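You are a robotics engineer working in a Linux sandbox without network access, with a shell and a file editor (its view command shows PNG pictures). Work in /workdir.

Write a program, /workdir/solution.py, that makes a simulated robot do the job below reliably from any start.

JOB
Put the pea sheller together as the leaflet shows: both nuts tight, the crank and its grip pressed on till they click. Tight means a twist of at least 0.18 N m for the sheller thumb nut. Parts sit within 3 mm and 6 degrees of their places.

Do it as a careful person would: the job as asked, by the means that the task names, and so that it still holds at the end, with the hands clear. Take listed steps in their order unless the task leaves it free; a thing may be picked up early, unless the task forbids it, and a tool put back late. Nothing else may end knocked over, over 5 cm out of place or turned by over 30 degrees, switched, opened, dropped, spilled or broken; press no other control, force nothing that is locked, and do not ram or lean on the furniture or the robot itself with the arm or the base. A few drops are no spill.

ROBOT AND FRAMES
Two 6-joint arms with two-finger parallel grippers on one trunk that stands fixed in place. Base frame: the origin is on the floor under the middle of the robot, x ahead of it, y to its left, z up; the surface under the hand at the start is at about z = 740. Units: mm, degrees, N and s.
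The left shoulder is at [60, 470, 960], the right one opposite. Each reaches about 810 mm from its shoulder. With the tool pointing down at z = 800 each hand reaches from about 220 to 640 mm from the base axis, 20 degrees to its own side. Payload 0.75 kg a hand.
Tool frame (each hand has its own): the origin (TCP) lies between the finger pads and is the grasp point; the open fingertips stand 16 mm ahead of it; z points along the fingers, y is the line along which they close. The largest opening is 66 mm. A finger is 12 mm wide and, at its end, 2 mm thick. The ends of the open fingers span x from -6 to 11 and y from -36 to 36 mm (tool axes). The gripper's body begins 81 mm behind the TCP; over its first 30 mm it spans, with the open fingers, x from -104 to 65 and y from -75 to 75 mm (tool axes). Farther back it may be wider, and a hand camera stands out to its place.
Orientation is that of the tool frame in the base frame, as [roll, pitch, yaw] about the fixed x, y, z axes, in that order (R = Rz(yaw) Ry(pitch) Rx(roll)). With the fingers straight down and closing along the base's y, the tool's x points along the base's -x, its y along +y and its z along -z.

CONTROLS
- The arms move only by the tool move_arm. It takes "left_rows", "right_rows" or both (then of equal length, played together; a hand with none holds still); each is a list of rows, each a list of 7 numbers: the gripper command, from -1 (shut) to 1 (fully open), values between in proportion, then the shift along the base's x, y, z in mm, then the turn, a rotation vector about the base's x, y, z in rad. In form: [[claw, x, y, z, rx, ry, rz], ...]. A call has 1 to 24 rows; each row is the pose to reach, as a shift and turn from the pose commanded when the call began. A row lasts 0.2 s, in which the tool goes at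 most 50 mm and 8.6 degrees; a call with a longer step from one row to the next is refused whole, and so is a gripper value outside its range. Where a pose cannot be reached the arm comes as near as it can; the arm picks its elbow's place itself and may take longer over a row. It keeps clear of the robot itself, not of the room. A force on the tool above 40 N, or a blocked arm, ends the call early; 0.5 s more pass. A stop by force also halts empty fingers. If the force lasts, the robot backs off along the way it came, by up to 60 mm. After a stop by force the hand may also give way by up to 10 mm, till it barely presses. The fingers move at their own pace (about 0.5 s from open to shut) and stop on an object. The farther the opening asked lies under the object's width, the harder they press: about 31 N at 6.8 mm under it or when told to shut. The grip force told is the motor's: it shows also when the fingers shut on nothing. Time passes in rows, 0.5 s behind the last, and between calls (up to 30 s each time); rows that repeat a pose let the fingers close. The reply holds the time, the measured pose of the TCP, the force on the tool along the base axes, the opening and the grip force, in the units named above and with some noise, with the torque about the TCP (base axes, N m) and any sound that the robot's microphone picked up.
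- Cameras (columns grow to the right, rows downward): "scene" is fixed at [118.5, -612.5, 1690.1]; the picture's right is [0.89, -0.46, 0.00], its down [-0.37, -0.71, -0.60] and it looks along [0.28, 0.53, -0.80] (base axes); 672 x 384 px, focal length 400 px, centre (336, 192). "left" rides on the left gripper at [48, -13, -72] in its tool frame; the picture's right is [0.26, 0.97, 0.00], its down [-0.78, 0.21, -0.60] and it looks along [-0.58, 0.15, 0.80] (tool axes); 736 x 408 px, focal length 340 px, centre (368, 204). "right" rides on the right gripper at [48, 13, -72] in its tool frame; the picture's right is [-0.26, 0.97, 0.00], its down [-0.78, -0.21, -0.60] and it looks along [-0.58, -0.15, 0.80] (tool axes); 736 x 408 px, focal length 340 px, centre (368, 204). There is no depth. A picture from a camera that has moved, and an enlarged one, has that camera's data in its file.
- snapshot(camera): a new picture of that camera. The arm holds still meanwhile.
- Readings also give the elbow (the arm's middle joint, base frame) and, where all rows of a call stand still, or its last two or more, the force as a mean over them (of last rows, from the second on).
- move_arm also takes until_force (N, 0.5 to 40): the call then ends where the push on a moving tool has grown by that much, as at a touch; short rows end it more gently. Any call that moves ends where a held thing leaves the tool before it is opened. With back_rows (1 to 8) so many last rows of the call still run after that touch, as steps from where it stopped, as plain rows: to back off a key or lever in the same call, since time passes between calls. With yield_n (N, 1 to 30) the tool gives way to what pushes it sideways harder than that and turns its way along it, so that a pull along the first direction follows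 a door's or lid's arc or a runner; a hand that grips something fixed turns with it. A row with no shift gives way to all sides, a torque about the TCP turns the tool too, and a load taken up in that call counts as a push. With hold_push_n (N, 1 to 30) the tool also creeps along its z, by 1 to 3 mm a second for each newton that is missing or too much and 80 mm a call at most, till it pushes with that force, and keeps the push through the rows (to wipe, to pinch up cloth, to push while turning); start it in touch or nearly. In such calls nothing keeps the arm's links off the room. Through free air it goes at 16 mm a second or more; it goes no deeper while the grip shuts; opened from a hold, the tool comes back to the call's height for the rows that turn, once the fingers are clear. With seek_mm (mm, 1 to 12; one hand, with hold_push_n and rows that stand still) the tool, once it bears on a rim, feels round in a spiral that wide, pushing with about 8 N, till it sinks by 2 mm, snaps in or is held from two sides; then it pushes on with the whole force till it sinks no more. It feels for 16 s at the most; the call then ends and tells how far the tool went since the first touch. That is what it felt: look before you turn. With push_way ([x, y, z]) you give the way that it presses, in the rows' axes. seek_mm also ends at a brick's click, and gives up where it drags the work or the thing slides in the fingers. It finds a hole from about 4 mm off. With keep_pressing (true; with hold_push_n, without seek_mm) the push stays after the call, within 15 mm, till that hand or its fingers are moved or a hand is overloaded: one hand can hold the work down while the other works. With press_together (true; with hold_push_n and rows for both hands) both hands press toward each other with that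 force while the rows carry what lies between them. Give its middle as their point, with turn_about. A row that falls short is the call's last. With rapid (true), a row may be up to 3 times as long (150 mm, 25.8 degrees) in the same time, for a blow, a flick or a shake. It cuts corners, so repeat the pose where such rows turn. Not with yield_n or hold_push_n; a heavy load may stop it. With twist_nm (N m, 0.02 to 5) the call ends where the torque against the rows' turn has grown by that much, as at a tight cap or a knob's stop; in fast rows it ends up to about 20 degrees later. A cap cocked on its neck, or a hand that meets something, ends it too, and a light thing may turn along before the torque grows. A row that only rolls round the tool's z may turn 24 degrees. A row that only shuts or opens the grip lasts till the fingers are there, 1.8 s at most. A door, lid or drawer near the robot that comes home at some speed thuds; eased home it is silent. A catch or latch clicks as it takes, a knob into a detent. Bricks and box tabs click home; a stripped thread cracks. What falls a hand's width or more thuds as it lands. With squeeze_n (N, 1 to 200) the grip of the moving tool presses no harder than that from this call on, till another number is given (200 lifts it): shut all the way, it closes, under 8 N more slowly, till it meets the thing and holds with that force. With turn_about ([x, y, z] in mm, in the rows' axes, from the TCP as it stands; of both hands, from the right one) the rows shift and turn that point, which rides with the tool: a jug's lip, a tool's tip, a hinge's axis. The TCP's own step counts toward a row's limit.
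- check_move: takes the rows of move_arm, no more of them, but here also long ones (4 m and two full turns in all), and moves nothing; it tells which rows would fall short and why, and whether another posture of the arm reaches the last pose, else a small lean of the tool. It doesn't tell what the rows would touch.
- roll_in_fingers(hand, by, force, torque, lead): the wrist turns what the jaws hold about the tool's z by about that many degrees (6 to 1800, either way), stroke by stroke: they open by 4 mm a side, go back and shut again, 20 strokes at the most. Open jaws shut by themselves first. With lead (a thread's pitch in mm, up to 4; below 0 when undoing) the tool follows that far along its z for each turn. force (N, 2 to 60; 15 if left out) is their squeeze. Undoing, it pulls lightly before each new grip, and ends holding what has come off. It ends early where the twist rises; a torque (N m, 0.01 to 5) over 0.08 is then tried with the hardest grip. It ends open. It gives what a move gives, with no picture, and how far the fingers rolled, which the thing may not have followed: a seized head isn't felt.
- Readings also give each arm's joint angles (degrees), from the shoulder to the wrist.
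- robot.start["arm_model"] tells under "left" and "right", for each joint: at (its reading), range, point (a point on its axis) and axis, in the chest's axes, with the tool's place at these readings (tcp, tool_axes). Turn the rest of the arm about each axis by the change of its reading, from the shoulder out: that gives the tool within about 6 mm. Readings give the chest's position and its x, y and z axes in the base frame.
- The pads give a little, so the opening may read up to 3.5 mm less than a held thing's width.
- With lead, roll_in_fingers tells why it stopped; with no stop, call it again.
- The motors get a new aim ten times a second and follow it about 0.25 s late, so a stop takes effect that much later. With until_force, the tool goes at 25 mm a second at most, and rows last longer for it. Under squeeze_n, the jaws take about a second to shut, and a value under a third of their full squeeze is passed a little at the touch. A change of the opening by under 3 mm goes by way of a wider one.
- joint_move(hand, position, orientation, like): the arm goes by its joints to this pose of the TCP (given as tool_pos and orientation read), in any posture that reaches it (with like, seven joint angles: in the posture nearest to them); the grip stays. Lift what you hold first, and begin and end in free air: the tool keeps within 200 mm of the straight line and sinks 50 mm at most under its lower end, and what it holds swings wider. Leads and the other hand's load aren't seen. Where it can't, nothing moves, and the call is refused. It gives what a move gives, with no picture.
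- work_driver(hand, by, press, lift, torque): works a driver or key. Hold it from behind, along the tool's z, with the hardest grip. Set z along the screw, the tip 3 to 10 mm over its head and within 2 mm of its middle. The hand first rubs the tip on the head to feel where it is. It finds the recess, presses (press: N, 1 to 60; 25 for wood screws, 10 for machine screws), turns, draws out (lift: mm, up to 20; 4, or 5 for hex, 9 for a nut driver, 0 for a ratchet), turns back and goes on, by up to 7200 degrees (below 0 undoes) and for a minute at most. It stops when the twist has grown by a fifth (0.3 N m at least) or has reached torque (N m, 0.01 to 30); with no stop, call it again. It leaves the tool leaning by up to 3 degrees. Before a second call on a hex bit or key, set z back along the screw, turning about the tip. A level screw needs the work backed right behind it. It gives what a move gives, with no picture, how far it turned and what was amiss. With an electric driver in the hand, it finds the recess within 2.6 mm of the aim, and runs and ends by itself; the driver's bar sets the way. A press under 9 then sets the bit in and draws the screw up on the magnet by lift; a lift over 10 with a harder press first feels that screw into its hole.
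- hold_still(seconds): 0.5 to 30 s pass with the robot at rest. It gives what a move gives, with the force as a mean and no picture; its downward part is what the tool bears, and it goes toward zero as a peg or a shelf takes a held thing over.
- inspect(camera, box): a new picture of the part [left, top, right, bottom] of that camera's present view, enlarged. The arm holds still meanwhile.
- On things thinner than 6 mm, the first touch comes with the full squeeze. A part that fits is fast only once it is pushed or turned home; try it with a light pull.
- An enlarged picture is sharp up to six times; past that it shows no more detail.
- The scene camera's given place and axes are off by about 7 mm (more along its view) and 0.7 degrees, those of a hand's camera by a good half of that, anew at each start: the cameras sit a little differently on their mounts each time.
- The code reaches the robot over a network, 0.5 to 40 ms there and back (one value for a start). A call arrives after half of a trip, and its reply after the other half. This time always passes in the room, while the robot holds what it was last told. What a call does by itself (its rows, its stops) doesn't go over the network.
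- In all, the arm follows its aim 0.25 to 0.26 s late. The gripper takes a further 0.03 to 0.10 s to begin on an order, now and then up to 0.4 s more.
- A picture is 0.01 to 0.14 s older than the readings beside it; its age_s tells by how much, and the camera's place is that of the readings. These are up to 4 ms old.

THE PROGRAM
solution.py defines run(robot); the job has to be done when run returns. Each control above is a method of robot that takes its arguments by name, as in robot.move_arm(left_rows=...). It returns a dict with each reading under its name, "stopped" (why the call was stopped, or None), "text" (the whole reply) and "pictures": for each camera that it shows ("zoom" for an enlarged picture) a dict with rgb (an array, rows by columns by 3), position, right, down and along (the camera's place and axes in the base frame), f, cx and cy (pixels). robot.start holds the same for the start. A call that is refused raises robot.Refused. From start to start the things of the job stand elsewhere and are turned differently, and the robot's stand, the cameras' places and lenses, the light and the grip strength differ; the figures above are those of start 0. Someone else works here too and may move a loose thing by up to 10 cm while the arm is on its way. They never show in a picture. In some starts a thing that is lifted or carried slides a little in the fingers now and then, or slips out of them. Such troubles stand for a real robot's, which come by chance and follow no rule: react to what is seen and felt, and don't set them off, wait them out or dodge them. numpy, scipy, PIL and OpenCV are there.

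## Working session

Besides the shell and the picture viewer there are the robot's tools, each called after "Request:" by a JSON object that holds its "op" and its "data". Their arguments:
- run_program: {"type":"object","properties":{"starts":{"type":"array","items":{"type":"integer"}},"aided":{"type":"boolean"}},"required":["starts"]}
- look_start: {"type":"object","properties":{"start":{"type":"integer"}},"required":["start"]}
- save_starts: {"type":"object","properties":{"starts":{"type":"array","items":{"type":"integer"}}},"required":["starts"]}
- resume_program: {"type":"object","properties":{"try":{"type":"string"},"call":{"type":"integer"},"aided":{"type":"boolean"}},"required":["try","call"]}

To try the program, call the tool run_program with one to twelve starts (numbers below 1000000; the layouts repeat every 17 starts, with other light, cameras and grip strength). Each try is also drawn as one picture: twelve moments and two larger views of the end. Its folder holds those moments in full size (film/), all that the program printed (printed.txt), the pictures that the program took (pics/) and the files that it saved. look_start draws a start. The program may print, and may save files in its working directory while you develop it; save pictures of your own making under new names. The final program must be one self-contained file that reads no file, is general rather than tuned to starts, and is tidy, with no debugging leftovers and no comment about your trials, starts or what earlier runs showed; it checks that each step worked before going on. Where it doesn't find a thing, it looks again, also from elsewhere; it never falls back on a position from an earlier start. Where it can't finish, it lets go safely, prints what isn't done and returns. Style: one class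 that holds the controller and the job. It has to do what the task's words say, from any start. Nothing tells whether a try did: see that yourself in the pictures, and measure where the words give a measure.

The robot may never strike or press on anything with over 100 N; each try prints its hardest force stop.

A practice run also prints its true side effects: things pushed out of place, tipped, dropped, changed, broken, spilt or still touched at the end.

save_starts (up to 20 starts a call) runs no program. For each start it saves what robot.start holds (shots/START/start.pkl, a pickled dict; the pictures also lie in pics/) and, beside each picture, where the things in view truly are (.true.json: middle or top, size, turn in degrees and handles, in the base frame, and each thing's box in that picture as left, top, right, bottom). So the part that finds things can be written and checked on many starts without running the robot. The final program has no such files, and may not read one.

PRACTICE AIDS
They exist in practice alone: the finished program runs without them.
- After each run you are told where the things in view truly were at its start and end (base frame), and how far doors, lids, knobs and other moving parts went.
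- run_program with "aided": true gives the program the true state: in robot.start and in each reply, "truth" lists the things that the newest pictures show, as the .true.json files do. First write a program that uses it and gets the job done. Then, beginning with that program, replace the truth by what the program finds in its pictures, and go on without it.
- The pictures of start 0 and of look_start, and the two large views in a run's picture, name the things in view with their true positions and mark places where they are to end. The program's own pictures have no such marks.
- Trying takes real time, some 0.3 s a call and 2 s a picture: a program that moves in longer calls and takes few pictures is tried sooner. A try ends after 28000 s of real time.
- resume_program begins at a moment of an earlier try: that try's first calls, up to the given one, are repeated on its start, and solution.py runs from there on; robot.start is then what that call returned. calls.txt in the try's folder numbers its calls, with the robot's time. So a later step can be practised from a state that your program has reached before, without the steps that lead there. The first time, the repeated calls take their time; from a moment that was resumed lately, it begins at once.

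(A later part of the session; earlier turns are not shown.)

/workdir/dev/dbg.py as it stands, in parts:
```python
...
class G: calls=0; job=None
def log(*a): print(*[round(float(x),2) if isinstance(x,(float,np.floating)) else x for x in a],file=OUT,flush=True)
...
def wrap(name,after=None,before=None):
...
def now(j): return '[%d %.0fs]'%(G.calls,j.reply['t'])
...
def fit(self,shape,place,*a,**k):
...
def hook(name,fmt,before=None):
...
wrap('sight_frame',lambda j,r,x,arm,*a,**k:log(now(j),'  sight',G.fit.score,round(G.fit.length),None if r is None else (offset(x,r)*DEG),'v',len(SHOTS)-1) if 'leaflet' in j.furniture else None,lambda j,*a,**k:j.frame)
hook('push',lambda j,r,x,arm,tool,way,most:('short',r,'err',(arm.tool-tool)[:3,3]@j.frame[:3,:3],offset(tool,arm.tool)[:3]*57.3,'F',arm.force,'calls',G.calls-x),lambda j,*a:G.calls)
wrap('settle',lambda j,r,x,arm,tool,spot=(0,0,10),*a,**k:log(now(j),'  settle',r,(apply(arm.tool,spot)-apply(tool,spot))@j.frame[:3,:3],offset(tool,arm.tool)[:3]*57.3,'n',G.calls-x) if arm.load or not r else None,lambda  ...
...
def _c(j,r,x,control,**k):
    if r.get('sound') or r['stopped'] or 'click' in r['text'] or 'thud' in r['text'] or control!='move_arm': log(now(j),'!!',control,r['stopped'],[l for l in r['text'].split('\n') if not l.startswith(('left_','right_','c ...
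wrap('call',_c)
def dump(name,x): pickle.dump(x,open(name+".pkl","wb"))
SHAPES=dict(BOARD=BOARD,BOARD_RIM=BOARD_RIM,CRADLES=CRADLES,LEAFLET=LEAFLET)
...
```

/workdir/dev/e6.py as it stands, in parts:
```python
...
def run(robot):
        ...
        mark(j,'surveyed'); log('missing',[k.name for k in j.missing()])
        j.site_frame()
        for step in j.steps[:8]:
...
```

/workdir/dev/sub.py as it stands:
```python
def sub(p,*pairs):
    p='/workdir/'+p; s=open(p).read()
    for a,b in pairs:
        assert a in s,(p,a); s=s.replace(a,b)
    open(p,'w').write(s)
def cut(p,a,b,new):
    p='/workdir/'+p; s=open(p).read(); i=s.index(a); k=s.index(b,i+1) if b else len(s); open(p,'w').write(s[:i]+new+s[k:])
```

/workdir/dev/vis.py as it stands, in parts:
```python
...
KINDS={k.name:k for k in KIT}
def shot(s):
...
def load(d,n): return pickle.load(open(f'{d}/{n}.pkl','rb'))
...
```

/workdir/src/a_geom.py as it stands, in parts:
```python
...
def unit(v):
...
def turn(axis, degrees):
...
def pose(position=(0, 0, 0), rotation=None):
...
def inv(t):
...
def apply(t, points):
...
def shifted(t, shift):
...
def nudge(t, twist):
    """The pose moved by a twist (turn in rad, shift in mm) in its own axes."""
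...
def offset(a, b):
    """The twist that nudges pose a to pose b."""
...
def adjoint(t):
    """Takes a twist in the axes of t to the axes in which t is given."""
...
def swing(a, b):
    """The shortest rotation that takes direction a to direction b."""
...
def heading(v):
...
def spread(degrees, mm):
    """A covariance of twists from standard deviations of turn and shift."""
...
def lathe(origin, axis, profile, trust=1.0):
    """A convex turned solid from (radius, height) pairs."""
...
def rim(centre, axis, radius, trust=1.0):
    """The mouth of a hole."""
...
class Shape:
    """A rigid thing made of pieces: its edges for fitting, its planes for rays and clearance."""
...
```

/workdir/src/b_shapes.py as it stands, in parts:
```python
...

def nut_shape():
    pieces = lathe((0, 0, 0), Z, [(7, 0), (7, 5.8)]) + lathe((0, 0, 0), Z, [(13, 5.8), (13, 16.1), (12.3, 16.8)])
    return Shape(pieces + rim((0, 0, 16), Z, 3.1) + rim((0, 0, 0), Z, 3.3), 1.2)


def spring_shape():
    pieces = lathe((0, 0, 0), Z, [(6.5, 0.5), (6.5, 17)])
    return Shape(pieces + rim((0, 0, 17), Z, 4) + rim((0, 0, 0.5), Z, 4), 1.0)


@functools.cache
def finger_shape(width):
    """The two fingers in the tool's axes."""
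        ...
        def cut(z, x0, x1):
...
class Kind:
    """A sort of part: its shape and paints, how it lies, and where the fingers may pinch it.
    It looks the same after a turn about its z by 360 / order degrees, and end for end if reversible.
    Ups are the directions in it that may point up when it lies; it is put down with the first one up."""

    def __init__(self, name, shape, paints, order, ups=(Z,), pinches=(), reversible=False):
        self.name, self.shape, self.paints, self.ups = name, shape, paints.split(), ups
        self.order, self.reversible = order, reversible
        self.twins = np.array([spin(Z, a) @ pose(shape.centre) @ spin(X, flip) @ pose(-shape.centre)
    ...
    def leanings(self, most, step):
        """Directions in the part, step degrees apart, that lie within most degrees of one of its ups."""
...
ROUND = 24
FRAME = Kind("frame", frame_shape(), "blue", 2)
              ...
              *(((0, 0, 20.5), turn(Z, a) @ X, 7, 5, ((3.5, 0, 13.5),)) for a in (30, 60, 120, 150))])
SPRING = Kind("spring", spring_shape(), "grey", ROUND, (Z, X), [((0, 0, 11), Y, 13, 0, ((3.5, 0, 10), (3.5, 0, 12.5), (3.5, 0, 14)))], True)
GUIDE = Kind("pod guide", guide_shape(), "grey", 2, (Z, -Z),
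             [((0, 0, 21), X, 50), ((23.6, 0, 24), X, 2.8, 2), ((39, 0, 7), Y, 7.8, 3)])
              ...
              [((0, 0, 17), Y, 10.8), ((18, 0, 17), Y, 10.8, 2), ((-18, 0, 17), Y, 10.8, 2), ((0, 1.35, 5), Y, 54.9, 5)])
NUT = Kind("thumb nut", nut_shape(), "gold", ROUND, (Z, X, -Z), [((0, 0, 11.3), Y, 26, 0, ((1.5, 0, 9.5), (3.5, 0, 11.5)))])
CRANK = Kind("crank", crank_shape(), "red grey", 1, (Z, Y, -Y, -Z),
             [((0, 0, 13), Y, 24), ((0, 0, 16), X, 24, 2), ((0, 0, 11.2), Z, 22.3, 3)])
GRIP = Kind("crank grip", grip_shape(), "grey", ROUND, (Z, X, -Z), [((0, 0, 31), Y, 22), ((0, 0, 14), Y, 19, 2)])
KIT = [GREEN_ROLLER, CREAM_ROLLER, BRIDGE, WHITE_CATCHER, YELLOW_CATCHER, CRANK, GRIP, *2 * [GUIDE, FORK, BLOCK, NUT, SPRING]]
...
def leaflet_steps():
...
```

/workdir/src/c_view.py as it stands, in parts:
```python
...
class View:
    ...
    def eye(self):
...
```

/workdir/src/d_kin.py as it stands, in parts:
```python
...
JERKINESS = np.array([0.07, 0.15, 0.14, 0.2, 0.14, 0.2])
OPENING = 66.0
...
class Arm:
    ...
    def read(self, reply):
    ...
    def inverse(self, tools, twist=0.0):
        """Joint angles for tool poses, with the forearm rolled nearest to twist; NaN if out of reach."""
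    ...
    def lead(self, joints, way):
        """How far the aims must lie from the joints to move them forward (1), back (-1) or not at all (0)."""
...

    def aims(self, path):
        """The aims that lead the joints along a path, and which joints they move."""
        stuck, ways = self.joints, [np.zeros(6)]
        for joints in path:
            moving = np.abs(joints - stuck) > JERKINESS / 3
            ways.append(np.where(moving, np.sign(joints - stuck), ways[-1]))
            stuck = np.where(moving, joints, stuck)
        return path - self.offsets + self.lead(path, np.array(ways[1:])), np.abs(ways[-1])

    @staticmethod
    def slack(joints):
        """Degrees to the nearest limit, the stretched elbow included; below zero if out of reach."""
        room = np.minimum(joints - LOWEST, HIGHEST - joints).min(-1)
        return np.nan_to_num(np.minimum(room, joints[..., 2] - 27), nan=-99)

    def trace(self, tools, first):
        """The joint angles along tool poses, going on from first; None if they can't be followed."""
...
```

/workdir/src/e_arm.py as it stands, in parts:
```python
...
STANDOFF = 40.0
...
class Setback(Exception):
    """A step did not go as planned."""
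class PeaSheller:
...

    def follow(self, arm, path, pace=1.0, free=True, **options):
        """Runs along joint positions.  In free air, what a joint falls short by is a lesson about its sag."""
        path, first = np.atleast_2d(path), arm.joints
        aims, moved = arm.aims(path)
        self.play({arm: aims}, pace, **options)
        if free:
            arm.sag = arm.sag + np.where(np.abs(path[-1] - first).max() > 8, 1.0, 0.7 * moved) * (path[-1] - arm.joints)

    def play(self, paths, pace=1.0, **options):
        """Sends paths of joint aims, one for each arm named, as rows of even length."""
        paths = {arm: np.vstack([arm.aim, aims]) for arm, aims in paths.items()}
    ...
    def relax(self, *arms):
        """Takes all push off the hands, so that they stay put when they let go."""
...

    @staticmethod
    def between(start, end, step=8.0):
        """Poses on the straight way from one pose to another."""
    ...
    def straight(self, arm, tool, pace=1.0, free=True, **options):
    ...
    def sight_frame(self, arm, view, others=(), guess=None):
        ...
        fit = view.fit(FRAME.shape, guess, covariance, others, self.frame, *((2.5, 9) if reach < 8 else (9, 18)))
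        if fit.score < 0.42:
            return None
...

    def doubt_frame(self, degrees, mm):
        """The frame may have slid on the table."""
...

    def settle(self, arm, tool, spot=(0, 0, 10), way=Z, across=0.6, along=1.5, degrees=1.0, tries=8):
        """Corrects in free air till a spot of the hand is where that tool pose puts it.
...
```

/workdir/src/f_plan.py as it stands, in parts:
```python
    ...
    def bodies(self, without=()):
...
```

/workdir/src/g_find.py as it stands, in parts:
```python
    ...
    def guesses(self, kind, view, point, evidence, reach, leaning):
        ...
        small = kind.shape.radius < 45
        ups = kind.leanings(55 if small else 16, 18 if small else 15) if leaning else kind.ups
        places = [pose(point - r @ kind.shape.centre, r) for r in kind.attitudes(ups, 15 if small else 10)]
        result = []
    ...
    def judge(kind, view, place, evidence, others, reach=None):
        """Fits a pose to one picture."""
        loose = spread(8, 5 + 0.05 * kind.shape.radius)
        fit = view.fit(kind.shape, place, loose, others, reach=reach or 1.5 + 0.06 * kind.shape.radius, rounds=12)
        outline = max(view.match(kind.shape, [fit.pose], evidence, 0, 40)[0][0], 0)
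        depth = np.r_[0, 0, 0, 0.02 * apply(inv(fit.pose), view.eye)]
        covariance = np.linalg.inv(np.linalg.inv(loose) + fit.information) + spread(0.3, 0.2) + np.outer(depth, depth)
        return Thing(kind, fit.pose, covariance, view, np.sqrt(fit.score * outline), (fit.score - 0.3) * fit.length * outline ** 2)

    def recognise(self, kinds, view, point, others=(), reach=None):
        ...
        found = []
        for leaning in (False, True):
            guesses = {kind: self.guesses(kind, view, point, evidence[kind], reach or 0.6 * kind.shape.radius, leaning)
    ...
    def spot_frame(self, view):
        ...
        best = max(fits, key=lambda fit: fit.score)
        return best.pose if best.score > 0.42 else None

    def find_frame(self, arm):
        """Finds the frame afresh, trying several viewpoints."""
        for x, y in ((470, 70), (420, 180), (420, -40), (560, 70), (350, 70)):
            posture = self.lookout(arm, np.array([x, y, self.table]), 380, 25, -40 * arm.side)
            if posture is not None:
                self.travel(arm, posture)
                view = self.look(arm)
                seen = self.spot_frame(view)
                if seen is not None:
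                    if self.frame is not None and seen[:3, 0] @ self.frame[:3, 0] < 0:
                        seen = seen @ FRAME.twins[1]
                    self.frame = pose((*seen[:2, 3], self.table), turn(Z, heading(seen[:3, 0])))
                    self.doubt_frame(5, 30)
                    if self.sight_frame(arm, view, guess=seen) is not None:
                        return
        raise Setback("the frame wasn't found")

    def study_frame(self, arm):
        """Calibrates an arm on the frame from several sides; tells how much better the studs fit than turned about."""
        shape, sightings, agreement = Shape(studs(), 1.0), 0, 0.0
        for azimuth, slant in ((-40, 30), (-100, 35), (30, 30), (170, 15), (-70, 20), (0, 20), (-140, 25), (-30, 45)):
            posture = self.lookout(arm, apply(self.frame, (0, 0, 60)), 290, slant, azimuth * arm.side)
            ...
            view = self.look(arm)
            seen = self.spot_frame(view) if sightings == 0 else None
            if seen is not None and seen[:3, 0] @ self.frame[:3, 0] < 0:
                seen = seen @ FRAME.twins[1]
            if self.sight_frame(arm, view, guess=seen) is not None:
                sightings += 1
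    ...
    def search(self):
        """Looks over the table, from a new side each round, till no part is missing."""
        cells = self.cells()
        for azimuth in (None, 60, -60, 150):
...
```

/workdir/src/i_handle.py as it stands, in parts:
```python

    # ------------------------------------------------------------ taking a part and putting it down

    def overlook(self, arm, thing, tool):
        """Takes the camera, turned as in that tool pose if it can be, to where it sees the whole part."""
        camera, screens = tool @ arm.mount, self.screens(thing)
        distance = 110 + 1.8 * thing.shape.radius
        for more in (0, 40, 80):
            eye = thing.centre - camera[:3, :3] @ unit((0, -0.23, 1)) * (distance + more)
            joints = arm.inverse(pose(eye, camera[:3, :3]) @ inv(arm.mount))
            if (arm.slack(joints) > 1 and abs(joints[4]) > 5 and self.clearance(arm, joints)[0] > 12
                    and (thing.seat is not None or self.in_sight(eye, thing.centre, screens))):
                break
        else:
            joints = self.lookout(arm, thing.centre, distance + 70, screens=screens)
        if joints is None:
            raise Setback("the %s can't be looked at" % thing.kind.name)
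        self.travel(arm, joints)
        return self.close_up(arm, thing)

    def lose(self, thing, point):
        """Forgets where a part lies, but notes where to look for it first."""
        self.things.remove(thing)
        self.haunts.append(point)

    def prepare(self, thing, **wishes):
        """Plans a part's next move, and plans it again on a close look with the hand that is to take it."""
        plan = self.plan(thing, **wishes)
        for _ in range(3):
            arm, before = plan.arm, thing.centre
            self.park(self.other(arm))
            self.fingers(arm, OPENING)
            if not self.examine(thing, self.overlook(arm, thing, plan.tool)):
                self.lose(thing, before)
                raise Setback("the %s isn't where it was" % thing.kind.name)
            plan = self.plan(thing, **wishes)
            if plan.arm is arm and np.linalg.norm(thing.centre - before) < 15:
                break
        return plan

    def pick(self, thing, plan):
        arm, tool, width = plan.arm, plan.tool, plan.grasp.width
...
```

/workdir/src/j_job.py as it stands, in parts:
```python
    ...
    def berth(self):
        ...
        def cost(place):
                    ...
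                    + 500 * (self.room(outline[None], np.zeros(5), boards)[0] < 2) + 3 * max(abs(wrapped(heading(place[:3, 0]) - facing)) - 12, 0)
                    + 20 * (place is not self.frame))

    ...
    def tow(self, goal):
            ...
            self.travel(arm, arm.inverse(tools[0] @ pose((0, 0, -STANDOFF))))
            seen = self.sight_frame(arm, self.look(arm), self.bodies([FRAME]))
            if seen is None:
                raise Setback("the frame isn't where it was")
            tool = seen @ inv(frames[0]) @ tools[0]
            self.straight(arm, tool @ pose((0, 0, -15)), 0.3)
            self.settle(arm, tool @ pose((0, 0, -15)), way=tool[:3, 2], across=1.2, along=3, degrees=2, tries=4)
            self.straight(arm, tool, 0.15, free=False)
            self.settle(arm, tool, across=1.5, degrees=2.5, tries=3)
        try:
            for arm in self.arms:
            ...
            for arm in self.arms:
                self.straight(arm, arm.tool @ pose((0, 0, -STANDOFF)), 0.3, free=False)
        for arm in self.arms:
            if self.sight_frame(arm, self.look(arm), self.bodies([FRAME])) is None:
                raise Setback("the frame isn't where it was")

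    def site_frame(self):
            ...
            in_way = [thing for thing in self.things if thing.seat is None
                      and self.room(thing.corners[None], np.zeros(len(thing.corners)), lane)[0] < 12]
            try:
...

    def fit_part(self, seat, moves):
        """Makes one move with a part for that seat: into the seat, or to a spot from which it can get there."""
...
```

```bash
cd /workdir; cat > /tmp/ed1.py <<'E'
exec(open('/workdir/dev/sub.py').read())
cut('src/b_shapes.py','def nut_shape','@functools.cache\ndef finger_shape','''def nut_shape():
    pieces = lathe((0, 0, 0), Z, [(7.3, 0), (7.3, 5.7)]) + lathe((0, 0, 0), Z, [(13.55, 5.7), (13.55, 16.3), (13.1, 17)])
    return Shape(pieces + rim((0, 0, 17), Z, 4.1) + rim((0, 0, 0), Z, 4.1), 1.2)


def spring_shape():
    pieces = lathe((0, 0, 0), Z, [(6.7, 0.3), (6.7, 17.5)])
    return Shape(pieces + rim((0, 0, 17.5), Z, 4) + rim((0, 0, 0.3), Z, 4), 1.0)


''')
sub('src/b_shapes.py',
('''    Ups are the directions in it that may point up when it lies; it is put down with the first one up."""

    def __init__(self, name, shape, paints, order, ups=(Z,), pinches=(), reversible=False):''',
'''    Ups are the directions in it that may point up when it lies; it is put down with the first one up.
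    The tilt of a vague part can't be read from its edges, so that part is taken to lie flat."""

    def __init__(self, name, shape, paints, order, ups=(Z,), pinches=(), reversible=False, vague=False):'''),
('self.order, self.reversible = order, reversible','self.order, self.reversible, self.vague = order, reversible, vague'),
('''SPRING = Kind("spring", spring_shape(), "grey", ROUND, (Z, X), [((0, 0, 11), Y, 13, 0, ((3.5, 0, 10), (3.5, 0, 12.5), (3.5, 0, 14)))], True)''',
'''SPRING = Kind("spring", spring_shape(), "grey", ROUND, (Z, X),
              [((0, 0, 11), Y, 13.4, 0, ((3.5, 0, 10), (3.5, 0, 12.5), (3.5, 0, 14)))], reversible=True, vague=True)'''),
('[((0, 0, 11.3), Y, 26, 0,','[((0, 0, 11.3), Y, 26.6, 0,'),
('[((0, 0, 31), Y, 22), ((0, 0, 14), Y, 19, 2)]','[((0, 0, 16), Y, 19), ((0, 0, 31), Y, 22, 2)]'))
sub('src/g_find.py',
('for leaning in (False, True):','for leaning in (False, True)[:2 - all(kind.vague for kind in kinds)]:'),
('''        ups = kind.leanings(55 if small else 16, 18 if small else 15) if leaning else kind.ups
''','''        ups = kind.leanings(55 if small else 16, 18 if small else 15) if leaning and not kind.vague else kind.ups
'''),
('''        loose = spread(8, 5 + 0.05 * kind.shape.radius)
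''','''        loose = spread(8, 5 + 0.05 * kind.shape.radius)
        if kind.vague:
            up = max((sign * up for up in kind.ups for sign in (1, -1)), key=lambda up: abs(place[2, 2] - up[2]) < 0.5)
            upward = up if up[2] else unit(place[2, :3] * (1, 1, 0))
            place = place @ pose(kind.shape.centre, swing(upward, place[2, :3])) @ pose(-kind.shape.centre)
            loose[:3, :3] *= np.outer(upward, upward) + 0.005 * np.eye(3)
'''))
# friction estimator
cut('src/d_kin.py','    def aims(self, path)','    @staticmethod\n    def slack','''    def aims(self, path):
        """The aims that lead the joints along a path, and the way in which each joint moves last."""
        stuck, ways = self.joints, [np.zeros(6)]
        for joints in path:
            moving = np.abs(joints - stuck) > JERKINESS / 3
            ways.append(np.where(moving, np.sign(joints - stuck), ways[-1]))
            stuck = np.where(moving, joints, stuck)
        return path - self.offsets + self.lead(path, np.array(ways[1:])), ways[-1]

    def learn_sag(self, ways):
        """After a move in free air, the aim of a joint that moved lies at the edge of its friction, any other within it."""
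        excess = self.aim - self.told_joints - self.lead(self.joints, 0)
        friction = self.lead(self.joints, 1) - self.lead(self.joints, 0)
        self.sag = self.sag + np.where(ways, 0.8 * (excess - ways * friction), excess - np.clip(excess, -friction, friction))

''')
cut('src/e_arm.py','    def follow(self','    def play(self','''    def follow(self, arm, path, pace=1.0, free=True, **options):
        """Runs along joint positions; free tells that the hand is in free air all the way."""
        path, first = np.atleast_2d(path), arm.joints
        aims, ways = arm.aims(path)
        self.play({arm: aims}, pace, **options)
        if free:
            moved = arm.joints - first
            arm.learn_sag(np.where(np.abs(path - first).max(0) > 2, ways, np.sign(moved) * (np.abs(moved) > JERKINESS)))

''')
sub('src/e_arm.py',('if fit.score < 0.42:','if fit.score < (0.3 if reach < 8 and guess is not None else 0.4):'))
E
python3 /tmp/ed1.py; python3 - <<'E'
exec(open('/workdir/dev/vis.py').read())
# null distribution of frame scores
d='runs/015_start0'; S=load(d,'shots'); St=load(d,'states'); rng=np.random.default_rng(0)
steps=[s for x in leaflet_steps() for s in x]
for i,s in enumerate(S):
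    f=[x for x in s['fits'] if x[0]=='frame']
    if f and i>183:
        st=St[max(k for k in St if k!='start' and k<=s['call'])]; F=f[0][2]
        others=[(KINDS[t['name']].shape,F@steps[t['seat']].place) for t in st['things'] if t['seat'] is not None]
        if s['load']: others.append((KINDS[s['load']].shape,s['tool']@s['hold']))
        v=shot(s); sc=[v.fit(FRAME.shape,shifted(F,turn(Z,a)@X*r),spread(.3,.7),others).score for r in (0,6,20) for a in (0,100,220)[:1+2*(r>0)]]
        print(i,s['by'][0],round(f[0][3],2),np.round(sc,2))
E
```

```text
187 sight_seat 0.66 [0.67 0.6  0.65 0.27 0.09 0.14 0.19]
190 misfit 0.57 [0.58 0.26 0.27 0.19 0.12 0.17 0.11]
199 sight_seat 0.62 [0.62 0.45 0.56 0.36 0.28 0.33 0.16]
202 misfit 0.62 [0.59 0.23 0.21 0.17 0.18 0.16 0.14]
207 sight_seat 0.63 [0.62 0.24 0.15 0.19 0.18 0.11 0.17]
209 sight_seat 0.63 [0.62 0.23 0.15 0.18 0.24 0.1  0.14]
212 misfit 0.59 [0.55 0.26 0.14 0.23 0.19 0.11 0.13]
217 sight_seat 0.54 [0.53 0.24 0.19 0.15 0.19 0.19 0.14]
220 misfit 0.59 [0.57 0.23 0.18 0.18 0.19 0.11 0.13]
225 sight_seat 0.48 [0.49 0.4  0.29 0.2  0.08 0.16 0.22]
228 misfit 0.56 [0.52 0.22 0.17 0.17 0.22 0.15 0.13]
233 sight_seat 0.47 [0.51 0.45 0.32 0.22 0.17 0.15 0.2 ]
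236 misfit 0.5 [0.5  0.26 0.2  0.18 0.14 0.18 0.12]
241 sight_seat 0.59 [0.59 0.18 0.18 0.26 0.12 0.15 0.18]
243 sight_seat 0.6 [0.6  0.16 0.17 0.21 0.19 0.11 0.13]
246 misfit 0.6 [0.59 0.22 0.12 0.21 0.15 0.11 0.11]
251 sight_seat 0.43 [0.44 0.23 0.2  0.28 0.14 0.11 0.14]
254 misfit 0.41 [0.42 0.29 0.21 0.23 0.26 0.09 0.16]
```

```bash
cd /workdir; grep -n "fit.score < (0.3" src/e_arm.py; grep -n "learn_sag" src/*.py; cat > /tmp/ed2.py <<'E'
exec(open('/workdir/dev/sub.py').read())
sub('src/e_arm.py',('if fit.score < (0.3 if reach < 8 and guess is not None else 0.4):','if fit.score < (0.32 if len(others) > 3 else 0.4):'),
('degrees=1.0, tries=8):','degrees=1.0, tries=6):'),
('''    def doubt_frame(self''','''    def check_frame(self, arm):
        """The frame's pose as a hand's camera sees it from where it is."""
        self.doubt_frame(0.2, 0.5)
        view, others = self.look(arm), self.bodies([FRAME])
        seen = self.sight_frame(arm, view, others + ([] if arm.load is None else [(arm.load.shape, arm.tool @ arm.hold)]))
        if seen is None:
            raise Setback("the frame isn't where it was")
        return seen

    def doubt_frame(self'''))
open('/workdir/src/i_handle.py','w').write('''
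    # ------------------------------------------------------------ taking a part and putting it down

    def overlook(self, arm, thing, tool):
        """Takes the camera, turned as in that tool pose if it can be, to where it sees the whole part."""
        camera, screens = tool @ arm.mount, self.screens(thing)
        distance = 110 + 1.8 * thing.shape.radius
        for more in (0, 40, 80):
            eye = thing.centre - camera[:3, :3] @ unit((0, -0.23, 1)) * (distance + more)
            joints = arm.inverse(pose(eye, camera[:3, :3]) @ inv(arm.mount))
            if (arm.slack(joints) > 1 and abs(joints[4]) > 5 and self.clearance(arm, joints)[0] > 12
                    and (thing.seat is not None or self.in_sight(eye, thing.centre, screens))):
                break
        else:
            joints = self.lookout(arm, thing.centre, distance + 70, screens=screens if thing.seat is None else ())
        if joints is None:
            raise Setback("the %s can't be looked at" % thing.kind.name)
        self.travel(arm, joints)

    def lose(self, thing, point):
        """Forgets where a part lies, but notes where to look for it first."""
        self.things.remove(thing)
        self.haunts.append(np.r_[point[:2], self.table])

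    def prepare(self, thing, **wishes):
        """Plans a part's next move, and plans it again on a close look with the hand that is to take it."""
        plan = self.plan(thing, **wishes)
        for _ in range(3):
            arm, before = plan.arm, thing.centre
            self.park(self.other(arm))
            self.fingers(arm, OPENING)
            self.overlook(arm, thing, plan.tool)
            if not self.examine(thing, self.close_up(arm, thing)):
                self.lose(thing, before)
                raise Setback("the %s isn't where it was" % thing.kind.name)
            plan = self.plan(thing, **wishes)
            if plan.arm is arm and np.linalg.norm(thing.centre - before) < 15:
                return plan
        self.park(self.other(plan.arm))
        return plan

    def reach_in(self, arm, tool):
        """Takes the open fingers the last way to a tool pose; tells whether they got there."""
        self.straight(arm, tool @ pose((0, 0, -22)), 0.3)
        self.settle(arm, tool @ pose((0, 0, -22)), way=tool[:3, 2], across=1.2, along=3, degrees=2)
        self.straight(arm, tool, 0.15, free=False)
        return (np.linalg.norm((arm.tool - tool)[:3, 3]) < 7.5
                and self.settle(arm, tool, across=1.5, along=1.2, degrees=2.5, tries=4))

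    def back_off(self, arm):
        self.straight(arm, arm.tool @ pose((0, 0, -STANDOFF)), 0.25, free=False)

    def pick(self, thing, plan):
        arm, tool, width = plan.arm, plan.tool, plan.grasp.width
        joints = arm.inverse(tool)
        gap = next((gap for gap in (7, 5.5) if self.clearance(arm, joints, width + 2 * gap, [thing], True)[0] > 3), 4)
        self.fingers(arm, width + 2 * gap)
        self.travel(arm, arm.inverse(tool @ pose((0, 0, -STANDOFF)), joints[3]))
        hold = inv(tool) @ thing.pose
        view = self.close_up(arm, thing)
        fit = view.fit(thing.shape, thing.pose, thing.covariance + spread(0.5, 0.8), self.screens(thing))
        if fit.length > 40 and fit.score < 0.3:
            raise Setback("the %s has moved" % thing.kind.name)
        if fit.score > 0.45:
            ray = thing.centre - view.eye
            thing.pose = shifted(fit.pose, 0.5 * ray * (thing.centre - apply(fit.pose, thing.shape.centre)) @ Z / ray[2] * 1.0
                                 if False else 0.5 * ray * (thing.centre - apply(fit.pose, thing.shape.centre))[2] / ray[2])
        tool = thing.pose @ inv(hold)
        if not self.reach_in(arm, tool):
            self.back_off(arm)
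            raise Setback("the fingers met something on the way to the " + thing.kind.name)
        arm.hold = inv(nudge(np.eye(4), offset(tool, arm.tool) * (0, 1, 0, 1, 0, 1))) @ hold
        self.fingers(arm, 0)
        if abs(arm.width + 0.8 - width) > min(3.5, 0.6 * width):
            self.fingers(arm, width + 2 * gap)
            self.back_off(arm)
            raise Setback("the fingers didn't close on the %s as they should" % thing.kind.name)
        arm.load, arm.pinched = thing, arm.width
        self.straight(arm, shifted(tool, 30 * Z), 0.25, free=False)

    def gauge(self, arm):
        """Measures how the part sits in the fingers, in which it may have slid or turned."""
        thing, pad = arm.load, pose((3.5, 0, 10))
        self.check_load(arm)
        thing.pose = arm.tool @ arm.hold
        view = self.close_up(arm, thing)
        tool = view.fingers[0][1]
        about, firm = adjoint(inv(arm.hold) @ pad), 0.25 if thing.kind.vague else 1
        snug, slid = (about @ spread(firm * np.array(degrees), mm) @ about.T
                      for degrees, mm in (((1.2, 3, 1.5), (1.2, 0.4, 1.2)), ((1.5, 8, 2), (3, 0.4, 3))))
        best = first = view.fit(thing.shape, tool @ arm.hold, snug, rounds=12)
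        for enough, turns in ((0.75, (0, -12, 12)), (0.45, (-25, 25, -40, 40, -55, 55))):
            for x, z, degrees in itertools.product((0, -4, 4), (0, -4, 4, 8), turns) if best.score < enough else ():
                fit = view.fit(thing.shape, tool @ pad @ pose((x, 0, z), turn(Y, firm * degrees)) @ inv(pad) @ arm.hold, slid)
                if fit.score > max(best.score, first.score + 0.1) and fit.length > 0.5 * first.length:
                    best = fit
        if best.score < 0.3:
            raise Setback("the %s isn't seen in the fingers as it should be" % thing.kind.name)
        arm.hold = inv(tool) @ best.pose
        return best

    def check_load(self, arm):
        """Notices by the opening that the part has slipped out."""
        if arm.width < max(0.4 * arm.pinched, arm.pinched - 12):
            thing, arm.load = arm.load, None
            self.lose(thing, arm.tool[:3, 3])
            raise Setback("the %s has left the fingers" % thing.kind.name)

    def bring(self, arm, place, exit, gap):
        """Carries the load to where it is lined up with a place; gives the twin that it is to take there."""
        thing = arm.load
        costs = self.rate(arm, thing, place @ thing.kind.twins @ inv(arm.hold), arm.width, exit, gap, -1.5)
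        if not np.isfinite(costs).any():
            raise Setback("as it is held, the %s can't be set down there" % thing.kind.name)
        twin = thing.kind.twins[costs.argmin()]
        self.travel(arm, arm.inverse(shifted(place @ twin @ inv(arm.hold), exit)), 0.8)
        self.check_load(arm)
        return twin

    def push(self, arm, tool, way, most):
        """Moves to a tool pose and, where the hand falls short, aims up to most mm beyond; gives what is lacking."""
        self.straight(arm, tool, 0.12, free=False)
        beyond = 0.0
        while (short := (tool - arm.tool)[:3, 3] @ way) > 1 and beyond < most:
            beyond = min(beyond + max(short, 2), most)
            self.follow(arm, arm.inverse(shifted(tool, beyond * way), arm.joints[3]), 0.12, free=False)
        return short

    def release(self, arm, gap):
        thing = arm.load
        self.check_load(arm)
        self.relax(arm)
        thing.pose, thing.covariance, thing.view = arm.tool @ arm.hold, spread(3, 2), None
        arm.load = None
        self.fingers(arm, arm.width + 1 + 2 * gap)
        self.back_off(arm)

    def put_down(self, arm, place):
        self.gauge(arm)
        twin = self.bring(arm, place, 30 * Z, 4)
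        self.gauge(arm)
        tool = place @ twin @ inv(arm.hold)
        self.straight(arm, shifted(tool, 8 * Z), 0.3)
        self.settle(arm, shifted(tool, 8 * Z), across=2.5, along=2, degrees=2, tries=3)
        if self.push(arm, shifted(tool, -1.0 * Z), -Z, 2) > 6:
            self.straight(arm, shifted(tool, 30 * Z), 0.25, free=False)
            raise Setback("something lies where the %s was to go" % arm.load.kind.name)
        self.release(arm, 4)

    def set_aside(self, arm):
        """Puts the load down wherever that is easiest; if it can't be measured in the hand, by feel."""
        thing = arm.load
        for up in thing.kind.ups:
            try:
                self.gauge(arm)
                places = self.spots(thing, up)
                costs = self.strain(arm, places[:, None] @ thing.kind.twins @ inv(arm.hold))[0].min(1)
                costs += np.linalg.norm(places[:, :3, 3] - arm.tool[:3, 3], axis=1) / 150
                for place in places[np.argsort(costs)[:12]]:
                    if np.isfinite(self.rate(arm, thing, place @ thing.kind.twins @ inv(arm.hold), arm.width, 30 * Z, 4)).any():
                        return self.put_down(arm, place)
            except Setback:
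                if arm.load is None:
                    return
        cells = self.cells()
        cells = cells[(cells[:, 0] > self.top[0, 0] + 60) & (np.abs(cells[:, 1] - self.frame[1, 3]) < 450)]
        tools = np.array([pose(cell + Z * (thing.shape.radius + 50), np.diag([-1., 1, -1])) for cell in cells])
        space = self.room(cells[:, None] + 15 * Z, np.zeros(1), self.bodies() + [self.furniture[arm.name + " rim"]], 100)
        tool = tools[np.argmin(self.strain(arm, tools)[0] - space / 5)]
        self.travel(arm, arm.inverse(tool))
        for height in np.arange(tool[2, 3], self.ground(tool[:3, 3]) + 15, -6):
            if self.push(arm, shifted(tool, (height - tool[2, 3]) * Z), -Z, 2) > 3.5:
                break
        self.release(arm, 8)
        self.lose(thing, tool[:3, 3])

    # ------------------------------------------------------------ setting a part in its seat

    def feed(self, arm, tool, way, stages):
        """Moves the load to so many mm before a tool pose, stage by stage, circling lightly wherever it bears."""
        around = swing(Z, way)
        for left in stages:
            goal = shifted(tool, -way * left)
            short = self.push(arm, goal, way, 2)
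            for radius in (2, 3, 4, 3.5):
                if short > 2.8:
                    circle = [shifted(goal, way + around @ turn(Z, a) @ X * radius) for a in range(0, 361, 30)]
                    self.follow(arm, arm.inverse(np.array(circle + [goal]), arm.joints[3]), 0.15, free=False)
                    short = (goal - arm.tool)[:3, 3] @ way
            self.check_load(arm)
            if short > 2.8:
                return False
        return True

    def insert(self, arm, seat, stages):
        """Lines the load up with its seat, as one camera sees both, and feeds it in; gives the tool pose that seats it."""
        self.gauge(arm)
        twin = self.bring(arm, self.frame @ seat.place, self.exit(seat), 2.5)
        for attempt in range(5):
            seen = self.check_frame(arm)
            self.gauge(arm)
            tool, way = seen @ seat.place @ twin @ inv(arm.hold), seen[:3, :3] @ seat.way
            above = shifted(tool, -way * (seat.mouth + 5))
            self.straight(arm, above, 0.25)
            self.settle(arm, above, apply(arm.hold @ inv(twin), (0, 0, 0)), way, degrees=np.clip(35 / arm.load.shape.radius, 0.5, 1.2))
            if self.feed(arm, tool, way, stages):
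                return tool
            self.straight(arm, shifted(tool, self.exit(seat)), 0.2, free=False)
        raise Setback("the %s won't go into its seat" % seat.kind.name)

    def misfit(self, arm, seat):
        """How the part is seen to sit: the share of its edges that agree, and how far off it is in mm and degrees."""
        thing = seat.thing
        thing.pose = self.frame @ seat.place
        self.overlook(arm, thing, arm.tool)
        place = self.check_frame(arm) @ seat.place
        view = self.close_up(arm, thing)
        fit = view.fit(thing.shape, place, spread(3, 1.5), self.bodies([thing]), reach=3, rounds=12)
        error = offset(place, fit.pose)
        return fit.score, np.linalg.norm(error[3:]), np.degrees(np.linalg.norm(error[:3]))
''')
sub('src/i_handle.py',('''            thing.pose = shifted(fit.pose, 0.5 * ray * (thing.centre - apply(fit.pose, thing.shape.centre)) @ Z / ray[2] * 1.0
                                 if False else 0.5 * ray * (thing.centre - apply(fit.pose, thing.shape.centre))[2] / ray[2])
''','''            thing.pose = shifted(fit.pose, 0.5 * ray * (thing.centre - apply(fit.pose, thing.shape.centre))[2] / ray[2])
'''))
sub('src/j_job.py',
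('''            seen = self.sight_frame(arm, self.look(arm), self.bodies([FRAME]))
            if seen is None:
                raise Setback("the frame isn't where it was")
            tool = seen @ inv(frames[0]) @ tools[0]
            self.straight(arm, tool @ pose((0, 0, -15)), 0.3)
            self.settle(arm, tool @ pose((0, 0, -15)), way=tool[:3, 2], across=1.2, along=3, degrees=2, tries=4)
            self.straight(arm, tool, 0.15, free=False)
            self.settle(arm, tool, across=1.5, degrees=2.5, tries=3)
''','''            self.reach_in(arm, self.check_frame(arm) @ inv(frames[0]) @ tools[0])
'''),
('''                self.straight(arm, arm.tool @ pose((0, 0, -STANDOFF)), 0.3, free=False)
        for arm in self.arms:
            if self.sight_frame(arm, self.look(arm), self.bodies([FRAME])) is None:
                raise Setback("the frame isn't where it was")
''','''                self.back_off(arm)
        for arm in self.arms:
            self.check_frame(arm)
'''),
('lane)[0] < 12]','lane)[0] < 8]'),('+ 20 * (place is not self.frame))','+ 30 * (place is not self.frame))'))
cut('src/j_job.py','    def fit_part(self',None,'''    def mount(self, arm, seat):
        """Sets the load in its seat and lets go."""
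        thing = arm.load
        stages = [left for left in seat.mouth - np.array([6, 13, 30, 50, 68]) if left > 3]
        self.insert(arm, seat, stages + [-0.5])
        self.release(arm, 2.5)
        thing.seat, seat.thing = seat, thing
        self.misfit(arm, seat)

    def fit_part(self, seat, moves):
        """Makes one move with a part for that seat: into the seat, or to a spot from which it can get there."""
        loose = [thing for thing in self.things if thing.kind is seat.kind and thing.seat is None]
        if not loose:
            return self.search()
        thing = min(loose, key=lambda thing: np.linalg.norm(thing.centre - (self.frame @ seat.place)[:3, 3]))
        plan = self.prepare(thing, goal=self.seat_costs(thing, seat), patience=4 + 3 * moves)
        self.pick(thing, plan)
        if plan.spot is None:
            self.mount(plan.arm, seat)
        else:
            self.put_down(plan.arm, plan.spot)

    def recover(self, setback):
        """Frees the hands, makes sure of the frame, and looks for what got lost."""
        print("setback:", setback)
        try:
            for arm in self.arms:
                if arm.load is not None:
                    self.set_aside(arm)
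            arm = min(self.arms, key=lambda arm: np.linalg.norm((arm.tool - self.frame)[:3, 3]))
            self.park(self.other(arm))
            self.fingers(arm, OPENING)
            self.find_frame(arm)
            self.search()
        except Setback as another:
            print("setback:", another)

    def install(self, seat):
        for moves in range(12):
            try:
                self.fit_part(seat, moves)
            except Setback as setback:
                self.recover(setback)
            if seat.thing is not None:
                return
        raise Setback("the %s couldn't be fitted" % seat.kind.name)
''')
cut('src/g_find.py','    def find_frame(self','    def study_frame','''    def find_frame(self, arm):
        """Finds the frame where it was last seen or else afresh, trying several viewpoints."""
        last = [] if self.frame is None else [self.frame[:2, 3]]
        for x, y in last + [(470, 70), (420, 180), (420, -40), (560, 70), (350, 70)]:
            posture = self.lookout(arm, np.array([x, y, self.table]), 380, 25, -40 * arm.side)
            if posture is not None:
                self.travel(arm, posture)
                view, others = self.look(arm), self.bodies([FRAME])
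                if last:
                    self.doubt_frame(1, 3)
                    if self.sight_frame(arm, view, others) is not None:
                        return
                seen = self.spot_frame(view)
                if seen is not None:
                    self.frame = pose((*seen[:2, 3], self.table), turn(Z, heading(seen[:3, 0])))
                    self.doubt_frame(5, 30)
                    if self.sight_frame(arm, view, self.bodies([FRAME]), seen) is not None:
                        return
        raise Setback("the frame wasn't found")

''')
sub('src/g_find.py',
('''        return best.pose if best.score > 0.42 else None
''','''        if best.score < 0.36:
            return None
        return best.pose @ FRAME.twins[int(self.frame is not None and best.pose[:3, 0] @ self.frame[:3, 0] < 0)]
'''),
('''            seen = self.spot_frame(view) if sightings == 0 else None
            if seen is not None and seen[:3, 0] @ self.frame[:3, 0] < 0:
                seen = seen @ FRAME.twins[1]
            if self.sight_frame(arm, view, guess=seen) is not None:''','''            if self.sight_frame(arm, view, guess=self.spot_frame(view) if sightings == 0 else None) is not None:'''),
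('''        """Looks over the table, from a new side each round, till no part is missing."""
''','''        """Looks where parts got lost and then over the table, from a new side each round, till none is missing."""
        haunts, self.haunts = self.haunts, []
        for azimuth, point in itertools.product((None, 60, -60), haunts):
            arm = self.arms[int(point[1] < 40)]
            if self.missing():
                self.park(self.other(arm))
                posture = self.lookout(arm, point, 340, 20 if azimuth is None else 30, azimuth)
                if posture is not None:
                    self.travel(arm, posture)
                    self.scan(arm, self.look(arm))
                    self.weed()
'''))
sub('dev/dbg.py',("def dump(name,x)","""wrap('recover',before=lambda j,s:log(now(j),'SETBACK',s,'v',len(SHOTS)-1))
hook('feed',lambda j,r,x,arm,tool,way,stages:(r,(arm.tool-tool)[:3,3]@j.frame[:3,:3],offset(tool,arm.tool)[:3]*57.3,'calls',G.calls-x),lambda j,*a:G.calls)
def dump(name,x)"""),
("hook('push',lambda","if 0: hook('push',lambda"),
("if r.get('sound') or r['stopped'] or 'click' in r['text'] or 'thud' in r['text'] or control!='move_arm': log(now(j),'!!',control,r['stopped'],[l for l in r['text'].split('\\n') if not l.startswith(('left_','right_','chest','t:','truth'))])",
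"extra=[l for l in r['text'].split('\\n') if not l.startswith(('left_','right_','chest','t:','truth')) and 'joints allow' not in l]\n    if extra: log(now(j),'!!',control,extra,[k for k in r if not k.startswith(('left','right','chest'))])"))
E
python3 /tmp/ed2.py; sed -i "s/^RESUME=.*/RESUME=('015_start0',568)/" dev/e6.py; sed -i "s/        j.site_frame()/        if not RESUME or j.steps[0][0].thing is None: j.site_frame()/" dev/e6.py; python3 build.py dev/dbg.py dev/e6.py; python3 -c "import solution"; rm -f o.txt
```

```text
159:        if fit.score < (0.3 if reach < 8 and guess is not None else 0.4):
src/d_kin.py:131:    def learn_sag(self, ways):
src/e_arm.py:45:            arm.learn_sag(np.where(np.abs(path - first).max(0) > 2, ways, np.sign(moved) * (np.abs(moved) > JERKINESS)))
2131 lines
```

Request:
{"op": "resume_program", "data": {"try": "015_start0", "call": 568}}

```text
start 0: the program ran to its end; ended at 1316 s after 445 calls; force stops 0; side effects: none; picture: runs/020_start0/film.png
truly, at the start (base frame, mm): sheller frame middle [366.0, 42.0, 822.0], turned 86.0 degrees; bronze bearing fork middle [443.0, 428.0, 773.0], turned -78.0 degrees; black pressure block middle [278.0, 320.0, 757.0], turned 76.0 degrees; roller spring middle [336.0, 244.0, 758.0], turned 102.0 degrees; tin pod guide middle [513.0, -118.0, 754.0], turned 3.0 degrees; bronze bearing fork middle [374.0, 163.0, 764.0], turned -1.0 degrees; black pressure block middle [519.0, 229.0, 761.0], turned -68.0 degrees; roller spring middle [349.0, 510.0, 749.0], turned -177.0 degrees; tin pod guide middle [565.0, -230.0, 763.0], turned -90.0 degrees; white pea catcher middle [319.0, -194.0, 764.0], turned 77.0 degrees; yellow hull catcher middle [557.0, 61.0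, 755.0], turned 71.0 degrees; green drive roller middle [565.0, 328.0, 766.0], turned -176.0 degrees; cream top roller middle [500.0, 340.0, 766.0], turned -167.0 degrees; blue bridge plate middle [475.0, -442.0, 759.0], turned 62.0 degrees; sheller thumb nut middle [494.0, 170.0, 753.0], turned -76.0 degrees; sheller thumb nut middle [469.0, 234.0, 757.0], turned -173.0 degrees
truly, at the end (base frame, mm): sheller frame middle [348.0, 30.0, 822.0], turned 90.0 degrees; bronze bearing fork middle [349.0, 92.0, 824.0], turned 90.0 degrees; black pressure block middle [348.0, 92.0, 861.0], turned 89.0 degrees; roller spring middle [348.0, -32.0, 872.0], turned -104.0 degrees; tin pod guide middle [390.0, 30.0, 824.0], turned -90.0 degrees; bronze bearing fork middle [348.0, -33.0, 824.0], turned 90.0 degrees; black pressure block middle [348.0, -32.0, 861.0], turned -90.0 degrees; roller spring middle [347.0, 92.0, 872.0], turned 18.0 degrees; tin pod guide middle [306.0, 31.0, 824.0], turned -90.0 degrees; white pea catcher middle [411.0, 30.0, 767.0], turned 89.0 degrees; yellow hull catcher middle [285.0, 29.0, 767.0], turned 90.0 degrees; green drive roller middle [348.0, 42.0, 813.0], turned 0.0 degrees; cream top roller middle [349.0, 30.0, 843.0], turned 0.0 degrees; blue bridge plate middle [487.0, -381.0, 761.0], turned 62.0 degrees; sheller thumb nut middle [468.0, 234.0, 757.0], turned -173.0 degrees; sheller crank middle [378.0, -378.0, 763.0], turned 92.0 degrees
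setback: the spring won't go into its seat
setback: the spring won't go into its seat
setback: the arm was stopped: stopped in row 13 (right hand): the held thing left the tool; the commanded pose is now the measured one
setback: no grasp reaches the bridge
setback: no grasp reaches the bridge
setback: no grasp reaches the bridge
setback: no grasp reaches the bridge
setback: no grasp reaches the bridge
setback: no grasp reaches the bridge
setback: no grasp reaches the bridge
setback: no grasp reaches the bridge
setback: no grasp reaches the bridge
setback: no grasp reaches the bridge
setback: no grasp reaches the bridge
```

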